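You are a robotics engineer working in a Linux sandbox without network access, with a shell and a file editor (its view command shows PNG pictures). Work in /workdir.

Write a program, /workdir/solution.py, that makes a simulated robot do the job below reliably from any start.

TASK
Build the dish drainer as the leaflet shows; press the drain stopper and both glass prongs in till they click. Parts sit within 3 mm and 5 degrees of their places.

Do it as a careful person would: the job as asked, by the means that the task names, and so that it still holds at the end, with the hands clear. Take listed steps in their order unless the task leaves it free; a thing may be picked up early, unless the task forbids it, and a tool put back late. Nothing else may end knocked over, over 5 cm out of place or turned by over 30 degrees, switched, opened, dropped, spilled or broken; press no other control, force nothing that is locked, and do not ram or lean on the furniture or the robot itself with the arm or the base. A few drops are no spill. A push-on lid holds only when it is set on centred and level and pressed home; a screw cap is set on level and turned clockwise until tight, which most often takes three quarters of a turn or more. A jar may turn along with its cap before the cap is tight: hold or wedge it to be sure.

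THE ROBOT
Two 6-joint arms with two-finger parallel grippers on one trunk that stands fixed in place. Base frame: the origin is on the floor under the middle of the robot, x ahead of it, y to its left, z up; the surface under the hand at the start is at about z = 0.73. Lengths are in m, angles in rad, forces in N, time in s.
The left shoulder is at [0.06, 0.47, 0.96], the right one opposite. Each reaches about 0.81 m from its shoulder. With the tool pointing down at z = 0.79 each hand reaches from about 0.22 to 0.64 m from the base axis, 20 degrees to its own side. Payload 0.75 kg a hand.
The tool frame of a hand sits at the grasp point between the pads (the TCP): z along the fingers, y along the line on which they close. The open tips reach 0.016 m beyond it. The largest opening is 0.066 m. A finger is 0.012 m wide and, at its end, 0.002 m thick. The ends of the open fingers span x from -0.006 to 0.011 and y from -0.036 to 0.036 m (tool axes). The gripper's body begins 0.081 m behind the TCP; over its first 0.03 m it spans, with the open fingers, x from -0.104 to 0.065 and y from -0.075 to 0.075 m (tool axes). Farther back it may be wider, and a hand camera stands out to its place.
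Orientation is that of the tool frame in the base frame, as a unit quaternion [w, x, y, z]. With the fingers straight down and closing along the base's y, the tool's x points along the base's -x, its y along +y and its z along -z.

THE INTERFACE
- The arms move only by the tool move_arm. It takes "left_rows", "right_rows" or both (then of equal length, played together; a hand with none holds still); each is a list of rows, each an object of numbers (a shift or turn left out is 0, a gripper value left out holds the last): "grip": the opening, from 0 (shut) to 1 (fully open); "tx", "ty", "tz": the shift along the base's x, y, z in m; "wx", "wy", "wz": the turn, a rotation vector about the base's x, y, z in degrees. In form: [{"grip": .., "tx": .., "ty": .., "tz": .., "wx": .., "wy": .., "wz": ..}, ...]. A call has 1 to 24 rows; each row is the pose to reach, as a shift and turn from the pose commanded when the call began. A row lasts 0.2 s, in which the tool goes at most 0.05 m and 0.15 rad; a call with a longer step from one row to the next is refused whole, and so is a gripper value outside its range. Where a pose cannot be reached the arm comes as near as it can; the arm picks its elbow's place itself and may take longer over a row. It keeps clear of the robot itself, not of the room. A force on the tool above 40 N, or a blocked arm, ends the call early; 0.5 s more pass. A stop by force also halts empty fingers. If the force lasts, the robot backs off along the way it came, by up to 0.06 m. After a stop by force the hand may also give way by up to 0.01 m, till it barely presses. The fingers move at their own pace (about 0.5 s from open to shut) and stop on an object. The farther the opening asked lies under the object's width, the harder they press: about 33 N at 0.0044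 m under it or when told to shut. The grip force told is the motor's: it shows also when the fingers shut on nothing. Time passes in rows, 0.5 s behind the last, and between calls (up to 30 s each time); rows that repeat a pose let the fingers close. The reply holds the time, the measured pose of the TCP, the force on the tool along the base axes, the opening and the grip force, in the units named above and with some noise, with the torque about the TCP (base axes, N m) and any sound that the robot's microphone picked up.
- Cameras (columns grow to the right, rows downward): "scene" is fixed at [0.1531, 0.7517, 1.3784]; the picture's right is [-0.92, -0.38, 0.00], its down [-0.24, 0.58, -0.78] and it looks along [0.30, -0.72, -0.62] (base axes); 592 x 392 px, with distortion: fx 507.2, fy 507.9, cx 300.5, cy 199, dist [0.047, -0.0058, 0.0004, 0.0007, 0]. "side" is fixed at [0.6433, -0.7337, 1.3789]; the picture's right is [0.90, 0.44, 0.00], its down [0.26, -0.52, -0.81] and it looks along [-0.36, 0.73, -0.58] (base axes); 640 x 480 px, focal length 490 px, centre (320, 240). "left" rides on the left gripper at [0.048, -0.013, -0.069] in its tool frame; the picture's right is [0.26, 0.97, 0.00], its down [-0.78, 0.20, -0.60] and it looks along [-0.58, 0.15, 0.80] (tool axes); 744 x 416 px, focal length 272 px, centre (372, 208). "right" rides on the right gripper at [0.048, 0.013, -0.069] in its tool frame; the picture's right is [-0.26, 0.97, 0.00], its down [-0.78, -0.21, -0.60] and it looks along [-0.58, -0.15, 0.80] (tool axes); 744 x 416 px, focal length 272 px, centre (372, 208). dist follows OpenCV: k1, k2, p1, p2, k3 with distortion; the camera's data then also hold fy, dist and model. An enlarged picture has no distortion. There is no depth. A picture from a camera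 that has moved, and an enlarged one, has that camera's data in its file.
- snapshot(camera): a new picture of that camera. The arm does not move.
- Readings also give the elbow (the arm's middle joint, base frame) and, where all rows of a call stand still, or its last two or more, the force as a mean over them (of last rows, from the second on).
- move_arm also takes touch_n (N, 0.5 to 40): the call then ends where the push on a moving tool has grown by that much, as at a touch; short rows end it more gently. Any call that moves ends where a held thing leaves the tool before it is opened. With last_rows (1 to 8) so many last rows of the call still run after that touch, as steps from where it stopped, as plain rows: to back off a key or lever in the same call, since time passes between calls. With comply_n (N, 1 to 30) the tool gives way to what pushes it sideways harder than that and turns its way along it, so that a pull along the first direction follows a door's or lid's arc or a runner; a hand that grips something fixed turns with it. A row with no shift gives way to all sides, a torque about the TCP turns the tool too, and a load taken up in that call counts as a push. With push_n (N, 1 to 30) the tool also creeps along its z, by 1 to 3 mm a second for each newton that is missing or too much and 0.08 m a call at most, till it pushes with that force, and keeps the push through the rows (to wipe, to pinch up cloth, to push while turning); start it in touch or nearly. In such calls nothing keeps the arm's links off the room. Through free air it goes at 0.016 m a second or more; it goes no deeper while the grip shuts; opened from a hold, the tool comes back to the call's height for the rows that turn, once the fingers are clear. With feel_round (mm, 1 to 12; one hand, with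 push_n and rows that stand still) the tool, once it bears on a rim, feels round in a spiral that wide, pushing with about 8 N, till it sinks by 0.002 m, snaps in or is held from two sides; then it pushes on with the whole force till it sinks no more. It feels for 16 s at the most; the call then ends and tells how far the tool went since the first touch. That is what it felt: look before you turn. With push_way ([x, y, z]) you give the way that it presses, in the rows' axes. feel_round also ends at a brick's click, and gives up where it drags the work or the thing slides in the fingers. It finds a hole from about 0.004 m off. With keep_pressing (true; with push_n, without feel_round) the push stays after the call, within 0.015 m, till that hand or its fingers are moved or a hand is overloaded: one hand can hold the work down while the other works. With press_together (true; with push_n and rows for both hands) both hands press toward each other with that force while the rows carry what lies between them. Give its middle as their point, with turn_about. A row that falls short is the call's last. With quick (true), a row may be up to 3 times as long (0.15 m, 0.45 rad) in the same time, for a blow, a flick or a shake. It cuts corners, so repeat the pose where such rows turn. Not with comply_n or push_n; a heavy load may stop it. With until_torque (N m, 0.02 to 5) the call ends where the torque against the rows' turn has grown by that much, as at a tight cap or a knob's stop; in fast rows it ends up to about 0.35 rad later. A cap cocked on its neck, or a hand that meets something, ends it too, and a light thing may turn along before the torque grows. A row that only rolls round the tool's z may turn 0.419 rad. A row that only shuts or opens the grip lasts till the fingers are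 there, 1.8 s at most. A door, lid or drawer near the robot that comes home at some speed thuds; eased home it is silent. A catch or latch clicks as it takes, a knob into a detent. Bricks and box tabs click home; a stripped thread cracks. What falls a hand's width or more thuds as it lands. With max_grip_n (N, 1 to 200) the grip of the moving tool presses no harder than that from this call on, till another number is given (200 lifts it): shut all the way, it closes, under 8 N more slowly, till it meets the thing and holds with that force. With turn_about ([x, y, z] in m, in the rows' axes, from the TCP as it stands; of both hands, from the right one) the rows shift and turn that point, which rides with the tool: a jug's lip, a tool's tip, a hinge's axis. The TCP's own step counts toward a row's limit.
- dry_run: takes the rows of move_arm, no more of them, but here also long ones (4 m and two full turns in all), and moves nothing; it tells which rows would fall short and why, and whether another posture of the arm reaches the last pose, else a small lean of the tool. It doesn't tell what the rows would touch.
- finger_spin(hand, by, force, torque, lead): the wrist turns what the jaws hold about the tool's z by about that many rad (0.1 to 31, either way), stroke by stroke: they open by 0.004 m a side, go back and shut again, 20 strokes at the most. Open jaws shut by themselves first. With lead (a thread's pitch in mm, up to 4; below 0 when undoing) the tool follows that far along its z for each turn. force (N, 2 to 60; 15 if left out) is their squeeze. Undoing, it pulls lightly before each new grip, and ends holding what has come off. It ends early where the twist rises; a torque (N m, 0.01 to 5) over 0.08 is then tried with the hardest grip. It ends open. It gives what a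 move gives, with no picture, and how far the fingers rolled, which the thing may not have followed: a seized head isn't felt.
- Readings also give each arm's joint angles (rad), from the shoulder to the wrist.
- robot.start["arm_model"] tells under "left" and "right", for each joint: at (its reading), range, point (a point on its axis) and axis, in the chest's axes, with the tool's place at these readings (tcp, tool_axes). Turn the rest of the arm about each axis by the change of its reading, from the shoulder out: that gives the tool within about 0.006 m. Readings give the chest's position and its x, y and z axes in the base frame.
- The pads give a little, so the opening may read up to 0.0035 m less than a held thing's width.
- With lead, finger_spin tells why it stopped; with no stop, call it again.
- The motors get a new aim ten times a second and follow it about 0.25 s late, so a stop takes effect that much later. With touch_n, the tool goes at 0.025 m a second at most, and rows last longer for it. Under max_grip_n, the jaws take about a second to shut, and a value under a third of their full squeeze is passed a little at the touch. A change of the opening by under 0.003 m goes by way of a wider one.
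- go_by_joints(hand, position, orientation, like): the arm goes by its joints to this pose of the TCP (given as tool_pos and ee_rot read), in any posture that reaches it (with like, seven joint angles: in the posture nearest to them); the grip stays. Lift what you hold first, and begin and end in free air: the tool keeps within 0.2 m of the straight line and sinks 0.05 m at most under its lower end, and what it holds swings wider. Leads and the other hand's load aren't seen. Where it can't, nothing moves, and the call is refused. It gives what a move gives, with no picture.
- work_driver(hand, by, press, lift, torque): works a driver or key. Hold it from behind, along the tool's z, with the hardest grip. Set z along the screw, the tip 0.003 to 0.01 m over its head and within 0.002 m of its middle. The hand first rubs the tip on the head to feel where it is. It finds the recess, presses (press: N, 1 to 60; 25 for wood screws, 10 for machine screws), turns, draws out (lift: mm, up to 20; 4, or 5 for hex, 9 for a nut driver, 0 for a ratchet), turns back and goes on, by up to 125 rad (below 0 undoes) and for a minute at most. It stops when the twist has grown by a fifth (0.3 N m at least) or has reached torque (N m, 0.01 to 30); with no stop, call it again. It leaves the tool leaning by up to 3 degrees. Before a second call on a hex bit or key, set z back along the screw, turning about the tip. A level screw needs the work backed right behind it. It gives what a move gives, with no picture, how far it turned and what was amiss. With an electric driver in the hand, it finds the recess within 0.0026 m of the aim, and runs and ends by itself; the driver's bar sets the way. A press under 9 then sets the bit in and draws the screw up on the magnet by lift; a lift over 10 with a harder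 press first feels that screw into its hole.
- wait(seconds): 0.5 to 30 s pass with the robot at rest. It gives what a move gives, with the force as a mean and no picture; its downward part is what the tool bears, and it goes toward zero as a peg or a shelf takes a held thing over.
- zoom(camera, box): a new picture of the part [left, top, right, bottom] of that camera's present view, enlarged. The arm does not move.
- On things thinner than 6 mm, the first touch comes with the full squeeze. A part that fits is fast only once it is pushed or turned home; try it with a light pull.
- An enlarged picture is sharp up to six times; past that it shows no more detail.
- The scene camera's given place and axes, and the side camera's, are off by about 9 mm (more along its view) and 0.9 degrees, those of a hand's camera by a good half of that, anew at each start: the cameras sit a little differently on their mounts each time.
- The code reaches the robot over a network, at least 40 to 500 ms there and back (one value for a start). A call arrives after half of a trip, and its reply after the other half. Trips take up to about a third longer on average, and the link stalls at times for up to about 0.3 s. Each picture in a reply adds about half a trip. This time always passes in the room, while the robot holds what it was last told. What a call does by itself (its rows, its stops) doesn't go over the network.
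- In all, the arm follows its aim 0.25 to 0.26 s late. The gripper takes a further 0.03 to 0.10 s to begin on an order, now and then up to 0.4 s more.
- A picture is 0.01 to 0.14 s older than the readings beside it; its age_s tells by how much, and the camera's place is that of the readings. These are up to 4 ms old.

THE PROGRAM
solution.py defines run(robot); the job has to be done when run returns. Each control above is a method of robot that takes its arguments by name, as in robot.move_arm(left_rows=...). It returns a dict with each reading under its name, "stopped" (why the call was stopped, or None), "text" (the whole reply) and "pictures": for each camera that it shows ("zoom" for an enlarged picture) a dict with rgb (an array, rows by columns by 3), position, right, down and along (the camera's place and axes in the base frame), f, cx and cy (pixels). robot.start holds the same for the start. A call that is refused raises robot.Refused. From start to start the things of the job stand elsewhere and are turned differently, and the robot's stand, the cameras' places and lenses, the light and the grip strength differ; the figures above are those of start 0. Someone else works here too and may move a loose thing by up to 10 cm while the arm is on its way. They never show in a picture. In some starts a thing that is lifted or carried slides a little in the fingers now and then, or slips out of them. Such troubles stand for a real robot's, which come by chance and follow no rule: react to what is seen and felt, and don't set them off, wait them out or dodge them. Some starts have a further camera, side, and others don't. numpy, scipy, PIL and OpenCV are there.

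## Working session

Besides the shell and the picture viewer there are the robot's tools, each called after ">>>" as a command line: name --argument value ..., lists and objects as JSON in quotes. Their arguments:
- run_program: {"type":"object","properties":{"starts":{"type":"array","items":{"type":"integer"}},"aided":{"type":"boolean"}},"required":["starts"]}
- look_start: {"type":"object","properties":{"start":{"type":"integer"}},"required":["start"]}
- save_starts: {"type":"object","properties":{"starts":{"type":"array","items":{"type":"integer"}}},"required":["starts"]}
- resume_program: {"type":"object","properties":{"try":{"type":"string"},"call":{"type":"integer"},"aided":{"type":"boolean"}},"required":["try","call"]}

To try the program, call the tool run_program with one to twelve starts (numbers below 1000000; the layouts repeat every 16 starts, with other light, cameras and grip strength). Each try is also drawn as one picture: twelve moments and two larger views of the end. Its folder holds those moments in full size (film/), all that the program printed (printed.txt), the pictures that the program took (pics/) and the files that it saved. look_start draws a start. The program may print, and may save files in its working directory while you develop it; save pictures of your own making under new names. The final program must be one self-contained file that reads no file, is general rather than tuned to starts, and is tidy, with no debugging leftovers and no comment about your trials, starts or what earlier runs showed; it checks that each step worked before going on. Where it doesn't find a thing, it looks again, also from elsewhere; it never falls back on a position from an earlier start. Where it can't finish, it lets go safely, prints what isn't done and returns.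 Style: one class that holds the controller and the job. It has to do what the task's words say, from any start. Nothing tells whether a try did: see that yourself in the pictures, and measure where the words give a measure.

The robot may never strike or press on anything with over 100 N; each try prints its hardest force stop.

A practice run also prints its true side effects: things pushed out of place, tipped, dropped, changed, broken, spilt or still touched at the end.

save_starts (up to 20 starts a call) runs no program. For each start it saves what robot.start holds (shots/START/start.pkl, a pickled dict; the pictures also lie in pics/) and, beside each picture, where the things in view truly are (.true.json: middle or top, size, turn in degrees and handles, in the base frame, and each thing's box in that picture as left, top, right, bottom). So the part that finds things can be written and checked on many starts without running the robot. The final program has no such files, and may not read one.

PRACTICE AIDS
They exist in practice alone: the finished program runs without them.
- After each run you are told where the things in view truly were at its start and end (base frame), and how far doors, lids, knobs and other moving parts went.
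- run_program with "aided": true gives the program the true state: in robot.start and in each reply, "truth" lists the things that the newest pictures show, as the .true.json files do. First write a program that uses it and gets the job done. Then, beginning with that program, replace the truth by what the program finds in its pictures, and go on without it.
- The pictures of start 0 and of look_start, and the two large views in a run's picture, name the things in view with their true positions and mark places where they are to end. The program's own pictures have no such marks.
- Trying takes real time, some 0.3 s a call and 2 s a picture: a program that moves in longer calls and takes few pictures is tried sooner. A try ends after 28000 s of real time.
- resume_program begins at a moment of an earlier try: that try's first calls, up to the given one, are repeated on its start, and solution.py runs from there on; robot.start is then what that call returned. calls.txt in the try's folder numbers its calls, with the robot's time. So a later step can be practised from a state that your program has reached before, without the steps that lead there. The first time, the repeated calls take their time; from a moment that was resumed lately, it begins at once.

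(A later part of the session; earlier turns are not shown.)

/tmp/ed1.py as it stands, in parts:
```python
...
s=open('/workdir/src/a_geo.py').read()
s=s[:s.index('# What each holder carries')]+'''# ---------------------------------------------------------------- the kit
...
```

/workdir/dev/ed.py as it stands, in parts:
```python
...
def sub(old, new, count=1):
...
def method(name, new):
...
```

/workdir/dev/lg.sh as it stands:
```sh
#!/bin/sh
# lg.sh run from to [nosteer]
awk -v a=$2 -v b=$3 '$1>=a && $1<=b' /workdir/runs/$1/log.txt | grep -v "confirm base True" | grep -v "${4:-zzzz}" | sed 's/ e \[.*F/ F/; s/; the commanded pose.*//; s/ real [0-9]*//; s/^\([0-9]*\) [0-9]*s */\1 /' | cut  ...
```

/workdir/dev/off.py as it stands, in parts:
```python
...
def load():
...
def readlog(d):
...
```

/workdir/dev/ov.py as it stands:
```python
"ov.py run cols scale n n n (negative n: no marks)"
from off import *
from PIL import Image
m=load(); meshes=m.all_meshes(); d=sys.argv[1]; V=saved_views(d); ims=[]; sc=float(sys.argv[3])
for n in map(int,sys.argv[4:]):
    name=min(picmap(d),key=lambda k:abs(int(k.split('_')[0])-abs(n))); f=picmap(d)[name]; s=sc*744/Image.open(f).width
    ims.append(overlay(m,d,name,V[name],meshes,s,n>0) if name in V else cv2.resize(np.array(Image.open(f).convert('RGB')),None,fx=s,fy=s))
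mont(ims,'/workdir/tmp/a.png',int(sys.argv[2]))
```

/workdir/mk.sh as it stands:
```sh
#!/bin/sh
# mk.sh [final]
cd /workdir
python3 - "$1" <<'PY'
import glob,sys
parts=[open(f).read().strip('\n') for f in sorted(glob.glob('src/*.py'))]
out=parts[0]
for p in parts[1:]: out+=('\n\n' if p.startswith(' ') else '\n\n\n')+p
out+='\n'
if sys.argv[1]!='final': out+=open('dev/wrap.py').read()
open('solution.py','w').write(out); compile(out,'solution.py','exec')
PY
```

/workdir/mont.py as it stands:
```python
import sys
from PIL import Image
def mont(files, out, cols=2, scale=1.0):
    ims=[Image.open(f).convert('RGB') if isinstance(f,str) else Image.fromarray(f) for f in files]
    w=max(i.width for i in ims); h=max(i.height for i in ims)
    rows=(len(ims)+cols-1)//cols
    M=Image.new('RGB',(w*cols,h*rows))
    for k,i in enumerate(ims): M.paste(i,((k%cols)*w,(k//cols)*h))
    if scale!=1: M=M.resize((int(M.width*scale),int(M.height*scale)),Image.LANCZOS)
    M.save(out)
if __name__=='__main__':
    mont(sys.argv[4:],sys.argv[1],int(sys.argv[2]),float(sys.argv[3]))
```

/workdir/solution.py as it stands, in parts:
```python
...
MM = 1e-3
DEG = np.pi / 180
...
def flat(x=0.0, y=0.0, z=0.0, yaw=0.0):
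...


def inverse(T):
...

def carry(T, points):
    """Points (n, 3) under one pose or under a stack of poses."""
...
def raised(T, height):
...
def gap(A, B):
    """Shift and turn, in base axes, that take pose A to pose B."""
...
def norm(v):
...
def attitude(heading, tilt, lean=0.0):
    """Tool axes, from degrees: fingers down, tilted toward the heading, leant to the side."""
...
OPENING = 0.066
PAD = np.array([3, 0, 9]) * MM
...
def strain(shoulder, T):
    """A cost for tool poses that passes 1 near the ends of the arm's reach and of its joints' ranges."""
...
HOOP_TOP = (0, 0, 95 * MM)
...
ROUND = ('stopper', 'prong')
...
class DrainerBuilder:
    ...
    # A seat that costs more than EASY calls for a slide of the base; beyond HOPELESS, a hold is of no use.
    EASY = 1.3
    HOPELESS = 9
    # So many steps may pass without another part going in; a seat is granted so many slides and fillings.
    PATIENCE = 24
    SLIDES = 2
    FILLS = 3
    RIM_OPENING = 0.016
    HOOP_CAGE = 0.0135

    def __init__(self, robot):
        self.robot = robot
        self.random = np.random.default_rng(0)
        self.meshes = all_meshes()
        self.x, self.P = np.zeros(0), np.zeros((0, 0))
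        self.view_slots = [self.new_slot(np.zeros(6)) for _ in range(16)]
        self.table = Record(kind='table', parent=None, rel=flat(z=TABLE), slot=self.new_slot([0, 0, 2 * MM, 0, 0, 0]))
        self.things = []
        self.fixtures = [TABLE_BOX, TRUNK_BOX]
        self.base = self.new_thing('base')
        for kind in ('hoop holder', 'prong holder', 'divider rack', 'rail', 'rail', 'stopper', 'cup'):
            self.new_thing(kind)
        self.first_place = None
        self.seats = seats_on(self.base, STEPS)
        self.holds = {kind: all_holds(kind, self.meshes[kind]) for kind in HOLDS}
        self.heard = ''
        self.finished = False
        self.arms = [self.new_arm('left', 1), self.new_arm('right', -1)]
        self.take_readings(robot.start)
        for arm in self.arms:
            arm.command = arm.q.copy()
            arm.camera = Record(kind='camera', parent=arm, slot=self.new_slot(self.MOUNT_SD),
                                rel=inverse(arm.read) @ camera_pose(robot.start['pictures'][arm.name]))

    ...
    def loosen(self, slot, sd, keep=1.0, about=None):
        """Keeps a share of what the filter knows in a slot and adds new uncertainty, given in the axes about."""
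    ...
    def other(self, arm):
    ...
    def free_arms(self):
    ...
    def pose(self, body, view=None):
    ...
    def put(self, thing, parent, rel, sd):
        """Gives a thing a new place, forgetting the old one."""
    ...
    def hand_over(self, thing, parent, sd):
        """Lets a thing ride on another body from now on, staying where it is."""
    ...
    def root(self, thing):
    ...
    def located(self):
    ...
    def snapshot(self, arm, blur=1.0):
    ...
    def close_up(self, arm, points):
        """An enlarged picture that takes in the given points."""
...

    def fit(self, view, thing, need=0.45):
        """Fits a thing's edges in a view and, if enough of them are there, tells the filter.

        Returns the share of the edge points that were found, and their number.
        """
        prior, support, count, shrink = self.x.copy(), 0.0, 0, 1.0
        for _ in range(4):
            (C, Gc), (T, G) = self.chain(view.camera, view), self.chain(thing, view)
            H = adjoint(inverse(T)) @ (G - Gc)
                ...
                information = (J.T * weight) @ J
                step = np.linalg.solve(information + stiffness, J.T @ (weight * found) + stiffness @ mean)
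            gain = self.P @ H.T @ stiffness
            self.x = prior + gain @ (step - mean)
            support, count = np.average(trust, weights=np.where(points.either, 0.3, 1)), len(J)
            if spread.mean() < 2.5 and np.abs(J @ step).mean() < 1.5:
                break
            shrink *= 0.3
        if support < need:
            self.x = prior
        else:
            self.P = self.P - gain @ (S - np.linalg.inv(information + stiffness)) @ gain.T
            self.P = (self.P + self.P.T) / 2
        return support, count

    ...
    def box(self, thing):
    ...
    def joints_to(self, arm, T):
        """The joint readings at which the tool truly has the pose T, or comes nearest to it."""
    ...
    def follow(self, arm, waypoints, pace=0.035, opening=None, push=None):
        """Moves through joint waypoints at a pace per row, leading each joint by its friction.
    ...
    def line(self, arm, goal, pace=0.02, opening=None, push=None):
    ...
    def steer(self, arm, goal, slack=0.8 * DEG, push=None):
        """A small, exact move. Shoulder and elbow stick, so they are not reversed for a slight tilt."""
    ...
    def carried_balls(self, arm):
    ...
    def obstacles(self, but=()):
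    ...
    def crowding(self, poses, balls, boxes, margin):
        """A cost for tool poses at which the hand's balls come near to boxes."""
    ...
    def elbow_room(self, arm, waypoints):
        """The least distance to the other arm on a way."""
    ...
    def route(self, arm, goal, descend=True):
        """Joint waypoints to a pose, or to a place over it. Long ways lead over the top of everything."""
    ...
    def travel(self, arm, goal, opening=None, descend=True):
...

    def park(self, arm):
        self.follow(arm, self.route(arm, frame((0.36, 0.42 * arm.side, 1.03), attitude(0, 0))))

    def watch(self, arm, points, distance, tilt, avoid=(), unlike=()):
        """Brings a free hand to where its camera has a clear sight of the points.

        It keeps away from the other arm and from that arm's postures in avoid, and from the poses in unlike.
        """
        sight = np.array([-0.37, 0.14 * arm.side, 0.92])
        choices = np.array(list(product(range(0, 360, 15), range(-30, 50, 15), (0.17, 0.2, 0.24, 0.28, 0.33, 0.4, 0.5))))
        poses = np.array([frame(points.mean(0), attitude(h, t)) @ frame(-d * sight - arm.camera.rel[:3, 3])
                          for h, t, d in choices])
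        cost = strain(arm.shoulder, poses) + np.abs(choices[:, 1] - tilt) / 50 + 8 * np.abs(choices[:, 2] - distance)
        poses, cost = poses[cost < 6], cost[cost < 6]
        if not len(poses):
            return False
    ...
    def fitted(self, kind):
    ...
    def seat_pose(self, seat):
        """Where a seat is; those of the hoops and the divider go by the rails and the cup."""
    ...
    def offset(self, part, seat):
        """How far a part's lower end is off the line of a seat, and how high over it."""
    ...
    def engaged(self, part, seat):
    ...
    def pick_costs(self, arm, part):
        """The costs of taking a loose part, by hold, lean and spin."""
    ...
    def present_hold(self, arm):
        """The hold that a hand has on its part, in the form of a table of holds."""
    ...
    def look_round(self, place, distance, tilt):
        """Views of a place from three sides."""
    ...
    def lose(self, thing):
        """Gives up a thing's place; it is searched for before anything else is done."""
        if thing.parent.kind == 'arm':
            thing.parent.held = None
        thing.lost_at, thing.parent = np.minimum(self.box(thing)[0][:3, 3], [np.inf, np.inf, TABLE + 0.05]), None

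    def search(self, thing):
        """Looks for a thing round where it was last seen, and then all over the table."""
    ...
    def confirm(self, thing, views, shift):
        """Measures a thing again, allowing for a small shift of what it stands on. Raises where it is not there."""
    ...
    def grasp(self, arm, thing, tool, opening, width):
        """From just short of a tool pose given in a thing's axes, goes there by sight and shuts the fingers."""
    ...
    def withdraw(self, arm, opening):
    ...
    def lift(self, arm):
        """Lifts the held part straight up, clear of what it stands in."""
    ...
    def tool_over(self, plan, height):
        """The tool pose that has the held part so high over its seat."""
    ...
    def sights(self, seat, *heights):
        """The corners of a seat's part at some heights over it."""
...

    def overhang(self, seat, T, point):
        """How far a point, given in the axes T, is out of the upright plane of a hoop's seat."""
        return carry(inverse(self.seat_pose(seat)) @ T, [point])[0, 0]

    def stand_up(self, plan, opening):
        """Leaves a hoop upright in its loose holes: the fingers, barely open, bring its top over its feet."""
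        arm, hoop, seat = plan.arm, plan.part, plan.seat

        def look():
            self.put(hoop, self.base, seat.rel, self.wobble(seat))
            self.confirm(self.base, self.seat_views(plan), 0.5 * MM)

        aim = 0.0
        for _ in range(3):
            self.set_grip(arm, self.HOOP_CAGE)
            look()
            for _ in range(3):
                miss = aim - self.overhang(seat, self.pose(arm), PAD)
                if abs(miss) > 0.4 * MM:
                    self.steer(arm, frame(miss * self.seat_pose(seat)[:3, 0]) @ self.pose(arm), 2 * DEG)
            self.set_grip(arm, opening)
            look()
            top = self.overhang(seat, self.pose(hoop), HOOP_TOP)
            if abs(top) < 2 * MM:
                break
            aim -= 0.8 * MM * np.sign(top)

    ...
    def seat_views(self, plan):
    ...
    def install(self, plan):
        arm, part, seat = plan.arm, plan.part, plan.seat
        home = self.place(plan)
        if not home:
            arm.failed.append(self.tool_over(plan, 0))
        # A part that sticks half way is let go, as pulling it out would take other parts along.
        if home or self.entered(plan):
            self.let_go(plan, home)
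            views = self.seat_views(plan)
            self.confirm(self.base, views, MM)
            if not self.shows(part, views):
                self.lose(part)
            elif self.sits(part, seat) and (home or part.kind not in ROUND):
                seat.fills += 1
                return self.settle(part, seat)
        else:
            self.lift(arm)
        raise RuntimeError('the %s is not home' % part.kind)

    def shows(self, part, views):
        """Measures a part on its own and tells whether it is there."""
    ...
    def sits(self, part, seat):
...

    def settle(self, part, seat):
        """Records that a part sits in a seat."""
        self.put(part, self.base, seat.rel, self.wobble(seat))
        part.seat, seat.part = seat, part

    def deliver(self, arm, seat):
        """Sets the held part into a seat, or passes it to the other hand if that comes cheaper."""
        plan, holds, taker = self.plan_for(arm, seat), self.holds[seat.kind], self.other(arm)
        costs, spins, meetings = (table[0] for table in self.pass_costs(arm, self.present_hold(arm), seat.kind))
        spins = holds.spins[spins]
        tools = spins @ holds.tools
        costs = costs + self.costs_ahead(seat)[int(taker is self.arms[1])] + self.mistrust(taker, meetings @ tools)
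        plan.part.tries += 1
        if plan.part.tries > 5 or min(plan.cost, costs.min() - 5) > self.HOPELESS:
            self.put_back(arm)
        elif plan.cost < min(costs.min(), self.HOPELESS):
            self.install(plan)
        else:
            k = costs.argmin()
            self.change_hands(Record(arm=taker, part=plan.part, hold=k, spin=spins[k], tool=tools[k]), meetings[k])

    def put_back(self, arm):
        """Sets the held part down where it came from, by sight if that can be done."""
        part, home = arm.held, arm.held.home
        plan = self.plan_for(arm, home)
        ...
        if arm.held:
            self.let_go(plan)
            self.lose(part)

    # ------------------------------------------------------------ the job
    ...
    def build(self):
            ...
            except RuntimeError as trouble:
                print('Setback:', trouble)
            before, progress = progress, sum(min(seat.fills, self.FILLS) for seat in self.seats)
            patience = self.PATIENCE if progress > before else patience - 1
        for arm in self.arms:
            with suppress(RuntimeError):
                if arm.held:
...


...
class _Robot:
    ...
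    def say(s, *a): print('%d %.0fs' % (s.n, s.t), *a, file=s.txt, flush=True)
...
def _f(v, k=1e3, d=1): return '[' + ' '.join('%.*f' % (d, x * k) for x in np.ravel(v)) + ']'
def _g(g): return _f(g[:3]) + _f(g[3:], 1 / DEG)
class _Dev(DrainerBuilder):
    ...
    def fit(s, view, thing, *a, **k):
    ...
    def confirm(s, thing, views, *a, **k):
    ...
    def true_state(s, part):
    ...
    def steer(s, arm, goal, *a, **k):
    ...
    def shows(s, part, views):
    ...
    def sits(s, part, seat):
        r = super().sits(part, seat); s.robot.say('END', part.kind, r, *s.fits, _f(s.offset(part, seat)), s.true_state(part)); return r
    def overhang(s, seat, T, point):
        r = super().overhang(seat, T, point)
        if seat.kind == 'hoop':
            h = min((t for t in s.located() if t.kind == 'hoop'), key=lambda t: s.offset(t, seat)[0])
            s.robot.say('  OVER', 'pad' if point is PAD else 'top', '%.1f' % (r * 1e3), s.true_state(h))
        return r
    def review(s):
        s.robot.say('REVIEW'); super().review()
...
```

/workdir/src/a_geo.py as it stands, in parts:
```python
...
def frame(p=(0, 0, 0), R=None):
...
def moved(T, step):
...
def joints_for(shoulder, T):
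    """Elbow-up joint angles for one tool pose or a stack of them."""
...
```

```bash
cd /workdir/dev; ./lg.sh 020_start18 671 695 OVER; echo; awk '$1>=453 && $1<=488' ../runs/020_start16/log.txt | grep -v steer | cut -c1-260; grep -m1 -A0 "out of reach" ../runs/020_start20/log.txt; python3 - <<'E'
from off import *
L={x[1]:x for x in readlog('020_start20') if x[0]!='view'}
for n in (696,697,698):
    x=L[n]; print(n,x[0],{k:len(v) for k,v in x[2].items() if 'rows' in k},x[3].get('right_tool_pos'),x[3].get('right_joint angles'),x[3].get('left_tool_pos'))
print(L[697][3]['text'][-500:])
x=L[695]; print(x[3].get('right_tool_pos'),x[3].get('right_joint angles'),x[3].get('left_tool_pos'))
E
```

```text
673 confirm hoop True [0.3 1.0 0.0][-0.0 0.0 -0.1] bah:0.69/142 hoh:0.69/150 hoh:0.71/174 hoh:0.63/191 hoh:0.79/170 hoh:0.70/155 prh:0.79/175 prh:0.79/169 dih:0.81/27 rah
675 confirm hoop True [-0.5 0.5 0.0][0.0 0.0 0.0] bah:0.70/131 hoh:0.70/99 hoh:0.74/170 hoh:0.72/154 hoh:0.84/158 hoh:0.71/153 prh:0.82/237 prh:0.80/181 dih:0.84/44 rah:0
676 steer [0.3 1.4 0.6][0.2 -0.0 0.2] push None F [-18 -26 -2]
678 steer [-1.2 5.7 13.3][1.3 -0.8 0.4] push None F [-6 -3 14]
679 steer [-0.8 4.1 13.0][0.9 -0.7 0.2] push None F [-18 -19 16]
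681 grip 0.0240 0.0241
682 FAILED the fingers do not get to the hoop
682 PICK hoop L55/19
685 confirm hoop True [0.1 0.1 -0.0][-0.0 -0.0 -0.2] baf:0.90/95 hof:0.81/192 hof:0.79/200 hof:0.78/175 hof:0.76/188 hof:0.82/131 prf:0.83/73 prf:0.89/20 dif:0.86/42 raf:
687 confirm hoop True [0.0 0.0 -0.0][0.0 0.0 0.0] baf:0.88/116 hof:0.78/186 hof:0.79/169 hof:0.73/179 hof:0.77/173 hof:0.76/154 prf:0.88/56 dif:0.87/63 raf:0.81/213 raf:0
688 steer [-0.6 -0.2 -0.3][-0.1 0.2 0.4] push None F [-6 15 4]
690 steer [1.0 -0.1 -0.9][0.1 0.0 0.1] push None F [-8 15 4]
692 grip 0.0000 0.0111
693 held  hof:0.59/155 inhand [-0.7 0.2 -0.3][-0.0 -0.4 0.1] err [0.1 -0.5 0.3] tilt 3.9/4
693 PASS hoop R30/10
695 !! stopped in row 9 (left hand): the held thing left the tool
695 FAILED the hoop slipped out of the fingers

453 516s   confirm base True [-0.2 0.4 0.0][-0.0 0.0 -0.0] bao:0.76/314 baf:0.69/196 hoo:0.67/256 hof:0.74/142 hoo:0.28/128 hof:0.04/149 hoo:0.70/119 hof:0.65/169 hoo:0.64/74 hof:0.63/168 hoo:0.78/81 hof:0.18/182 rao:0.77/228 raf:0.63/149
453 516s END hoop True hoo:0.71/253 hof:0.40/149 [1.1 -0.0] err [-0.3 1.4 0.0] tilt 0.5/0
453 516s PICK cup R5/0 real 688
455 520s   confirm cup True [2.8 1.0 -0.2][0.0 0.0 0.2] cuh:0.66/295
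457 522s   confirm cup True [-0.3 0.4 0.0][0.0 -0.0 0.0] cuh:0.61/332
462 529s   grip 0.0000 0.055
464 532s   held  cuh:0.52/309 inhand [0.3 0.6 -0.8][-0.3 0.6 0.2] err [0.6 1.5 0.2] tilt 1.0/0
464 532s PLACE cup right [113 44 8]
467 542s   watch left True cam-target [-216 163 198]
469 542s   confirm base False [0.7 -1.2 -729.3][-0.0 -0.0 0.5] baf:0.71/250 bah:0.88/51 hof:0.68/156 hoh:0.60/67 hof:0.05/167 hoh:0.13/47 hof:0.08/160 hoh:0.41/23 hof:0.10/169 hof:0.11/181 raf:0.68/188 rah:0.68/54 raf:0.77/146 stf:0.76/129
469 542s FAILED the base is not where it was
470 545s   watch left True cam-target [-138 145 272]
472 548s   watch left True cam-target [61 195 260]
475 556s   watch left True cam-target [52 45 331]
476 556s find base False baf:0.80/267 baf:0.78/182 hof:0.63/193 hof:0.67/188 hof:0.02/187 hof:0.09/187 hof:0.05/177 hof:0.13/173 hof:0.07/189 hof:0.10/198 hof:0.15/189 hof:0.07/188
482 566s find base True [0.399 0.036 0.729] -88 table 
483 566s   held  cuh:0.54/312 inhand [-0.3 -0.0 0.1][0.0 -0.2 0.0] err [-0.1 0.3 1.4] tilt 0.6/2
483 566s PLACE cup right [113 44 8]
485 573s   watch left True cam-target [-217 155 209]
487 573s   confirm base False [0.6 -0.9 -729.3][-0.0 0.0 0.6] baf:0.76/235 bah:0.85/54 hof:0.64/154 hoh:0.66/91 hof:0.04/201 hoh:0.17/60 hof:0.07/152 hoh:0.43/25 hof:0.07/169 hof:0.08/179 raf:0.64/183 rah:0.68/68 raf:0.76/109 stf:0.75/129
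487 573s FAILED the base is not where it was
488 575s   watch left True cam-target [-138 148 273]
697 760s   !! None None [('right hand out of reach, approached as far as the arm can', 'row 3 (row 3: the arm would meet the other arm; short by 0.038 m and 0.052 rad)')]
696 snapshot {} None None None
697 move_arm {'right_rows': 19} [0.2762, 0.0715, 0.9251] [1.332, 0.63, 0.0, 1.18, -0.492, 1.047, 0.93] [0.4001, 0.0528, 0.9298]
698 move_arm {'right_rows': 19} [0.2762, 0.0712, 0.9251] [1.332, 0.628, 0.0, 1.18, -0.492, 1.047, 0.93] [0.4001, 0.0528, 0.9297]
, 21.8, -3.4]
right_moment: [0.3, -0.11, 0.16]
right_grip_width: 0.0656
right_grip_force: 0.0
right_joint angles: [1.332, 0.63, 0.0, 1.18, -0.492, 1.047, 0.93]
right_elbow: [0.1131, -0.252, 1.167]
right hand out of reach, approached as far as the arm can: row 3 (row 3: the arm would meet the other arm; short by 0.038 m and 0.052 rad)
right joints allow a turn about the tool's z of: [2.094, -3.84]
chest position: [0.0, -0.0001, 0.96]
chest axes: [[1.0, 0.0, 0.0], [0.0, 1.0, 0.0], [0.0, 0.0, 1.0]]
None None None
```

```bash
cd /workdir/dev; python3 - <<'E'
from off import *
m=load(); np.set_printoptions(precision=1,suppress=True,linewidth=200)
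L={x[1]:x for x in readlog('020_start17') if x[0]!='view'}
st=L[0][3]; sh=np.add(st['arm_model']['left']['point'][1],st['chest position'])
def rd(r):
    w,*v=r['left_ee_rot']; return m.frame(r['left_tool_pos'],m.Rotation.from_quat([*v,w]).as_matrix())
last=None
for n in list(range(199,208))+list(range(358,382)):
    x=L[n]
    if x[0]!='move_arm': continue
    T=rd(x[3]); q=m.joints_for(sh,T); row=x[2]['left_rows'][-1]; d=np.array([row[k] for k in('tx','ty','tz','wx','wy','wz')])*[1,1,1,m.DEG,m.DEG,m.DEG]
    dq=m.joints_for(sh,m.moved(T,d))-q
    if last is not None and abs(q-last).max()<.05: print(n,'cmd',dq*1e3,'got',(q-last)*1e3,'dy %.1f'%((T-lT)[1,3]*1e3),row.get('grip','') and '%.4f'%x[3]['left_grip_width'])
    last=q; lT=T
E
```

```text
200 cmd [ -3.3 -22.1 -10.2   3.6  10.3  -5.9] got [ 0.7  0.6 -1.5 -1.4  2.5  3.3] dy 0.1 
201 cmd [0. 0. 0. 0. 0. 0.] got [-0.5 -1.1  1.6  1.4 -2.  -1.1] dy 0.0 0.0139
204 cmd [ 2.7 -0.4  0.1  0.8  4.9  5.2] got [ 0.  -0.3 -0.2  0.   0.5 -0. ] dy 0.0 
205 cmd [ 0.4 -0.1 -0.1  0.7  1.1  0.3] got [ 0.6  0.4 -0.9  3.7  6.   0.8] dy 1.3 
206 cmd [-5.1  0.2 -0.4  0.  -7.3 -6. ] got [-0.1 -0.1 -0.9 -1.7 -0.4 -1.4] dy -0.5 
207 cmd [0. 0. 0. 0. 0. 0.] got [-0.7  0.  -0.7 -0.3 -2.1 -0.6] dy -0.7 0.0239
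359 cmd [  2.  -24.4  -3.8  -6.5   2.1   7.2] got [ 0.5 -3.6  6.4 -0.9 -7.2  0.5] dy 0.1 
360 cmd [0. 0. 0. 0. 0. 0.] got [ 0.1  0.4  1.5 -3.1 -2.3  1.2] dy -0.3 0.0131
363 cmd [0. 0. 0. 0. 0. 0.] got [-0.4 -0.8  2.4  3.3 -1.1 -1.8] dy 0.5 0.0241
366 cmd [0. 0. 0. 0. 0. 0.] got [-0.4  0.2 -0.5 -1.6  1.7 -1.7] dy -0.2 0.0131
369 cmd [ -3.3  -3.8   9.7  -1.4 -16.2  -5.6] got [-0.5 -0.3  2.8 -1.3 -4.1  1.8] dy -0.4 
370 cmd [-0.5 -0.1  1.1  0.  -2.7  0.4] got [ -1.2  -0.3   6.2  -0.1 -13.1  -1.9] dy -1.1 
371 cmd [ 4.  -0.   2.4 -0.5  3.7  5.2] got [ 2.1  0.5  8.4 -2.3 -4.9  2.7] dy 1.7 
372 cmd [0. 0. 0. 0. 0. 0.] got [ 0.2 -1.2  1.6  1.8 -1.7 -0.6] dy 0.3 0.0241
375 cmd [0. 0. 0. 0. 0. 0.] got [ 0.3  0.4 -1.9 -3.7  3.9  2. ] dy -0.1 0.0131
378 cmd [ -5.3  -0.5   3.1  -1.5 -16.1  -5.8] got [-1.8 -0.7 -0.3  2.  -0.1 -2.6] dy -0.6 
379 cmd [-1.8 -0.3 -0.2  0.9 -3.5 -2.2] got [-4.1 -0.7 -1.4  2.5 -8.9 -7.5] dy -3.0 
380 cmd [ 4.2 -0.2 -0.6 -0.2  9.9  4.3] got [ 1.7  0.2 -0.9 -4.8  8.7  3.9] dy 1.2 
381 cmd [0. 0. 0. 0. 0. 0.] got [ 1.9 -0.9  0.3 -1.5 -1.1  0.5] dy 0.4 0.0241
```

```bash
cd /workdir/dev; python3 - <<'E'
from off import *
m=load(); np.set_printoptions(precision=1,suppress=True,linewidth=200)
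L={x[1]:x for x in readlog('020_start18') if x[0]!='view'}
for n in range(671,683):
    x=L[n]
    if x[0]=='move_arm': r=x[3]; print(n,{k[0]:len(v) for k,v in x[2].items()},r['right_tool_pos'],r['right_joint angles'],r['right_force'],r['right_grip_width'],r['left_tool_pos'], np.array([x[2].get('right_rows',[{}])[-1].get(k,0) for k in('tx','ty','tz')])*1e3)
E
python3 ov.py 020_start18 2 0.9 673 675
```

```text
671 {'l': 17} [0.4807, -0.07, 0.9726] [0.581, 0.768, 0.0, 0.777, 0.546, 1.492, 1.939] [-3.2, -2.6, 1.4] 0.0657 [0.365, 0.4217, 1.0447] [0. 0. 0.]
672 {'r': 23} [0.4112, -0.0219, 0.9209] [0.976, 0.686, 0.0, 1.021, -0.208, 1.264, 1.047] [18.4, 24.9, 0.8] 0.0657 [0.364, 0.4219, 1.0445] [-70.6  49.1 -32.5]
674 {'r': 5} [0.4254, -0.0151, 0.8699] [0.983, 0.822, 0.0, 0.949, -0.279, 1.243, 1.082] [-14.8, -24.2, -0.7] 0.0243 [0.3638, 0.422, 1.0445] [ 16.6   9.7 -71.1]
676 {'r': 3} [0.4302, -0.0096, 0.8647] [0.983, 0.855, 0.0, 0.904, -0.279, 1.246, 1.086] [-17.5, -25.9, -2.3] 0.0243 [0.3636, 0.422, 1.0445] [ 6.1  2.6 -5.9]
677 {'r': 3} [0.435, -0.0092, 0.8572] [0.976, 0.869, 0.0, 0.904, -0.284, 1.222, 1.089] [-5.1, -4.6, 8.4] 0.0241 [0.3635, 0.4221, 1.0445] [  4.   -3.1 -17.5]
678 {'r': 4} [0.4365, -0.0067, 0.8568] [0.976, 0.873, 0.0, 0.902, -0.284, 1.21, 1.091] [-5.9, -3.0, 14.2] 0.024 [0.3633, 0.4221, 1.0446] [  1.8  -1.9 -11. ]
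679 {'r': 4} [0.4369, -0.0083, 0.8565] [0.976, 0.874, 0.0, 0.899, -0.284, 1.218, 1.089] [-17.8, -19.3, 15.8] 0.0238 [0.3632, 0.4221, 1.0447] [ 0.6 -5.  -7.8]
680 {'r': 2} [0.4372, -0.008, 0.8567] [0.974, 0.874, 0.0, 0.895, -0.284, 1.218, 1.089] [-8.8, -7.3, 9.4] 0.024 [0.3631, 0.4222, 1.0447] [ 0.9  6.  18.6]
681 {'r': 1} [0.4372, -0.0079, 0.8568] [0.976, 0.876, 0.0, 0.895, -0.284, 1.218, 1.089] [-6.9, -7.1, 9.7] 0.0241 [0.3631, 0.4222, 1.0448] [0. 0. 0.]
682 {'r': 8} [0.4216, -0.0126, 0.879] [0.995, 0.834, 0.0, 0.895, -0.281, 1.307, 1.091] [-1.9, -3.9, -9.4] 0.0243 [0.3629, 0.4222, 1.0449] [-18.1   4.6  60. ]
```

View /workdir/tmp/a.png

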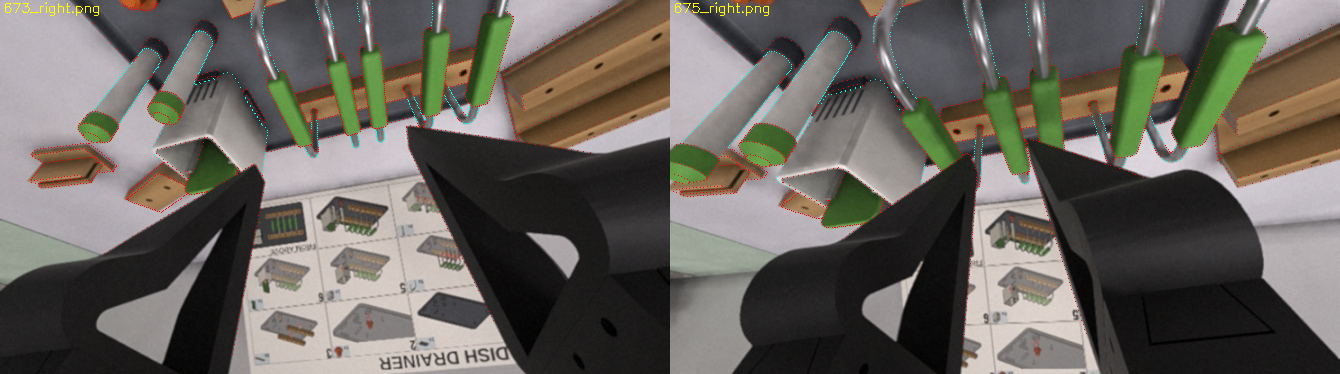

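```bash
cd /workdir/dev; python3 - <<'E'
from ed import *
method('fit_all','''
    def fit_all(self, views, things):
        """Fits things in views; returns the share of all their edge points that were found."""
        for thing in things:
            # A hoop may tip in its holes at any time.
            if thing.kind == 'hoop' and thing is not self.root(thing):
                self.loosen(slice(thing.slot.start + 4, thing.slot.start + 5), [2 * DEG], keep=0)
        results = np.reshape([self.fit(view, thing) for thing in things for view in views], (-1, 2))
        return results.prod(1).sum() / max(results[:, 1].sum(), 25)
''')
sub("def fit(self, view, thing, need=0.45):","def fit(self, view, thing):")
sub("        if support < need:","        if support < 0.45:")
method('overhang','''
    def lean(self, hoop):
        """How far the top of a fitted hoop is out of the upright plane of its seat."""
        return abs(carry(inverse(self.seat_pose(hoop.seat)) @ self.pose(hoop), [HOOP_TOP])[0, 0])
''')
method('stand_up','''
    def wiggle(self, arm, seat):
        """Twists a gripped hoop to and fro. The rails shift on their pegs, and their holes' walls right all hoops."""
        start, axis = self.pose(arm), self.seat_pose(seat)
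        for angle in (-3.5, 3.5):
            self.line(arm, axis @ flat(yaw=angle * DEG) @ inverse(axis) @ start, 0.005, push=0)
''')
method('let_go','''
    def let_go(self, plan):
        opening = self.present_hold(plan.arm).opening[0]
        self.hand_over(plan.part, plan.seat.parent, [0.7 * MM] * 3 + [DEG] * 3)
        plan.arm.held = None
        self.withdraw(plan.arm, opening)
''')
method('seat_views','')
sub('''        if not home:
            arm.failed.append(self.tool_over(plan, 0))
''','''        if not home:
            arm.failed.append(self.tool_over(plan, 0))
        elif part.kind == 'hoop':
            self.wiggle(arm, seat)
            self.loosen(part.slot, [0, 0, 0, 0, 0, 2 * DEG])
''')
sub('''            self.let_go(plan, home)
            views = self.seat_views(plan)
''','''            self.let_go(plan)
            views = [self.close_up(self.other(arm), self.sights(seat, -0.02, 0.02)), self.snapshot(arm)]
''')
sub("    HOOP_CAGE = 0.0135\n","")
method('wobble','')
method('settle','''
    def settle(self, part, seat):
        """Records that a part sits in a seat."""
        wobble = 1.5 if seat.kind in ROUND + ('divider',) else 0.2
        self.put(part, self.base, seat.rel, np.r_[[0.4 * MM] * 3, wobble * DEG, wobble * DEG, 0.5 * DEG])
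        part.seat, seat.part = seat, part
''')
method('review','''
    def right_hoops(self):
        """Wiggles the fitted hoop that is easiest to get at."""
        holds, choices = self.holds['hoop'], list(product(self.arms, self.fitted('hoop')))
        costs = np.array([self.pick_costs(arm, hoop)[:, 0] for arm, hoop in choices]) + 1e4 * ~holds.upright[:, None]
        choice, hold, spin = np.unravel_index(costs.argmin(), costs.shape)
        (arm, hoop), tool = choices[choice], holds.spins[spin] @ holds.tools[hold]
        self.travel(arm, self.pose(hoop) @ tool @ frame((0, 0, -0.08)), OPENING)
        self.grasp(arm, hoop, tool, holds.opening[hold], holds.width[hold])
        try:
            for _ in range(2):
                self.steer(arm, self.seat_pose(hoop.seat) @ tool, push=0)
            self.wiggle(arm, hoop.seat)
        finally:
            self.withdraw(arm, holds.opening[hold])

    def review(self):
        """Looks the drainer over: opens the seat of a part that is out of place, and rights hoops that lean."""
        def in_place(seat, views):
            return self.shows(seat.part, views) and self.sits(seat.part, seat)

        overview = self.look_round(raised(self.pose(self.base), 0.05)[:3, 3], 0.3, 0)
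        self.confirm(self.base, overview, 3 * MM)
        lean = max(map(self.lean, self.fitted('hoop')))
        for seat in self.seats:
            part = seat.part
            if not (in_place(seat, overview) or in_place(seat, self.look_round(self.box(part)[0][:3, 3], 0.2, 10))):
                return self.lose(part)
        self.reviews += 1
        self.finished = lean < 3.5 * MM or self.reviews > 3
        if not self.finished:
            self.right_hoops()
''')
sub("        self.finished = False\n","        self.reviews, self.finished = 0, False\n")
sub('''            thing.parent.held = None
''','''            thing.parent.held = None
        if thing.seat:
            thing.seat.part = thing.seat = None
''')
sub('''        elif plan.cost < min(costs.min(), self.HOPELESS):
            self.install(plan)
        else:
''','''        elif plan.cost < self.HOPELESS and (plan.cost < costs.min() or self.engaged(plan.part, seat)):
            self.install(plan)
        else:
            if self.engaged(plan.part, seat):
                self.lift(arm)
''')
method('park','''
    def park(self, arm):
        """Takes an arm out to its own side, backing away from the other arm first where that is near."""
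        goal = frame((0.36, 0.42 * arm.side, 1.03), attitude(0, 0))
        for _ in range(3):
            if arm.held or self.elbow_room(arm, self.route(arm, goal)) > 0.06:
                break
            start, balls = self.pose(arm), self.carried_balls(arm)
            poses = np.array([frame(0.05 * np.divide(d, norm(d))) @ start
                              for d in product((-1, 0, 1), (-1, 0, 1), (0, 1)) if any(d)])
            room = [self.elbow_room(arm, [self.joints_to(arm, T)]) for T in poses]
            cost = self.crowding(np.array([poses, (poses + start) / 2]), balls, self.obstacles(), 0.02).sum(0)
            self.line(arm, poses[np.argmin(cost + 0.1 * strain(arm.shoulder, poses) - 20 * np.array(room))])
        self.follow(arm, self.route(arm, goal))
''')
sub('''                print('Setback:', trouble)
''','''                print('Setback:', trouble)
                if 'reach' in str(trouble):
                    with suppress(RuntimeError):
                        self.park(self.random.choice(self.free_arms()))
''')
sub('''    def overhang(s, seat, T, point):
        r = super().overhang(seat, T, point)
        if seat.kind == 'hoop':
            h = min((t for t in s.located() if t.kind == 'hoop'), key=lambda t: s.offset(t, seat)[0])
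            s.robot.say('  OVER', 'pad' if point is PAD else 'top', '%.1f' % (r * 1e3), s.true_state(h))
        return r
''','''    def tops(s):
        s.robot.say('TOPS', _f([carry(inverse(s.seat_pose(h.seat)) @ s.pose(h), [HOOP_TOP])[0, 0] for h in s.fitted('hoop')]), _f([s.x[h.slot][0] for h in s.fitted('rail')]), _f([s.x[h.slot][5] for h in s.fitted('hoop')], 1 / DEG))
    def right_hoops(s):
        s.tops(); s.robot.say('STRAIGHT'); super().right_hoops()
    def wiggle(s, arm, seat):
        T = s.pose(arm) @ frame(PAD); super().wiggle(arm, seat); s.robot.say('  WIGGLE', _g(gap(T, s.pose(arm) @ frame(PAD))), '%.1f' % (1e3 * carry(inverse(s.seat_pose(seat)) @ s.pose(arm), [PAD])[0, 0]), arm.opening)
''')
E
cd ..; ./mk.sh; cp solution.py tmp/sol_021.py; cat > dev/chk.py <<'E'
"undefined names / attributes check"
import ast,builtins,re,sys
src=open('/workdir/solution.py').read().split('# ================= dev')[0]; t=ast.parse(src)
defs={n.name for n in ast.walk(t) if isinstance(n,(ast.FunctionDef,ast.ClassDef))}
attrs={n.attr for n in ast.walk(t) if isinstance(n,ast.Attribute) and isinstance(n.ctx,ast.Store)}|{x.id for c in t.body if isinstance(c,ast.ClassDef) for n in c.body if isinstance(n,ast.Assign) for x in n.targets}
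for n in ast.walk(t):
    if isinstance(n,ast.Attribute) and isinstance(n.value,ast.Name) and n.value.id=='self' and n.attr not in defs|attrs: print('no attr',n.attr,n.lineno)
G={x.id for n in t.body if isinstance(n,ast.Assign) for x in ast.walk(n) if isinstance(x,ast.Name)}|defs|set(dir(builtins))|{a.asname or a.name for n in t.body if isinstance(n,(ast.Import,ast.ImportFrom)) for a in n.names}
for f in [n for c in t.body for n in ([c] if isinstance(c,ast.FunctionDef) else c.body if isinstance(c,ast.ClassDef) else []) if isinstance(n,ast.FunctionDef)]:
    S={n.id for n in ast.walk(f) if isinstance(n,ast.Name) and isinstance(n.ctx,ast.Store)}|{n.arg for n in ast.walk(f) if isinstance(n,ast.arg)}|{n.name for n in ast.walk(f) if isinstance(n,ast.ExceptHandler)}
    U={n.id for n in ast.walk(f) if isinstance(n,ast.Name) and isinstance(n.ctx,ast.Load)}
    if U-S-G: print('undefined',f.name,U-S-G)
    if S-U-{'_','self',None}: print('unused',f.name,S-U-{'_','self',None})
for d in defs|{x for x in G if x.isupper()}|attrs:
    if len(re.findall(r'\b%s\b'%d,src))<2 and d not in('run','__init__'): print('never used',d)
print('lines',src.count('\n'),'long',[i+1 for i,l in enumerate(src.split('\n')) if len(l)>120])
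E
python3 dev/chk.py
```

```text
never used force
never used yaw_of
lines 1902 long [678, 777, 971, 973, 1215, 1225, 1228, 1330, 1417, 1427, 1517, 1646]
```

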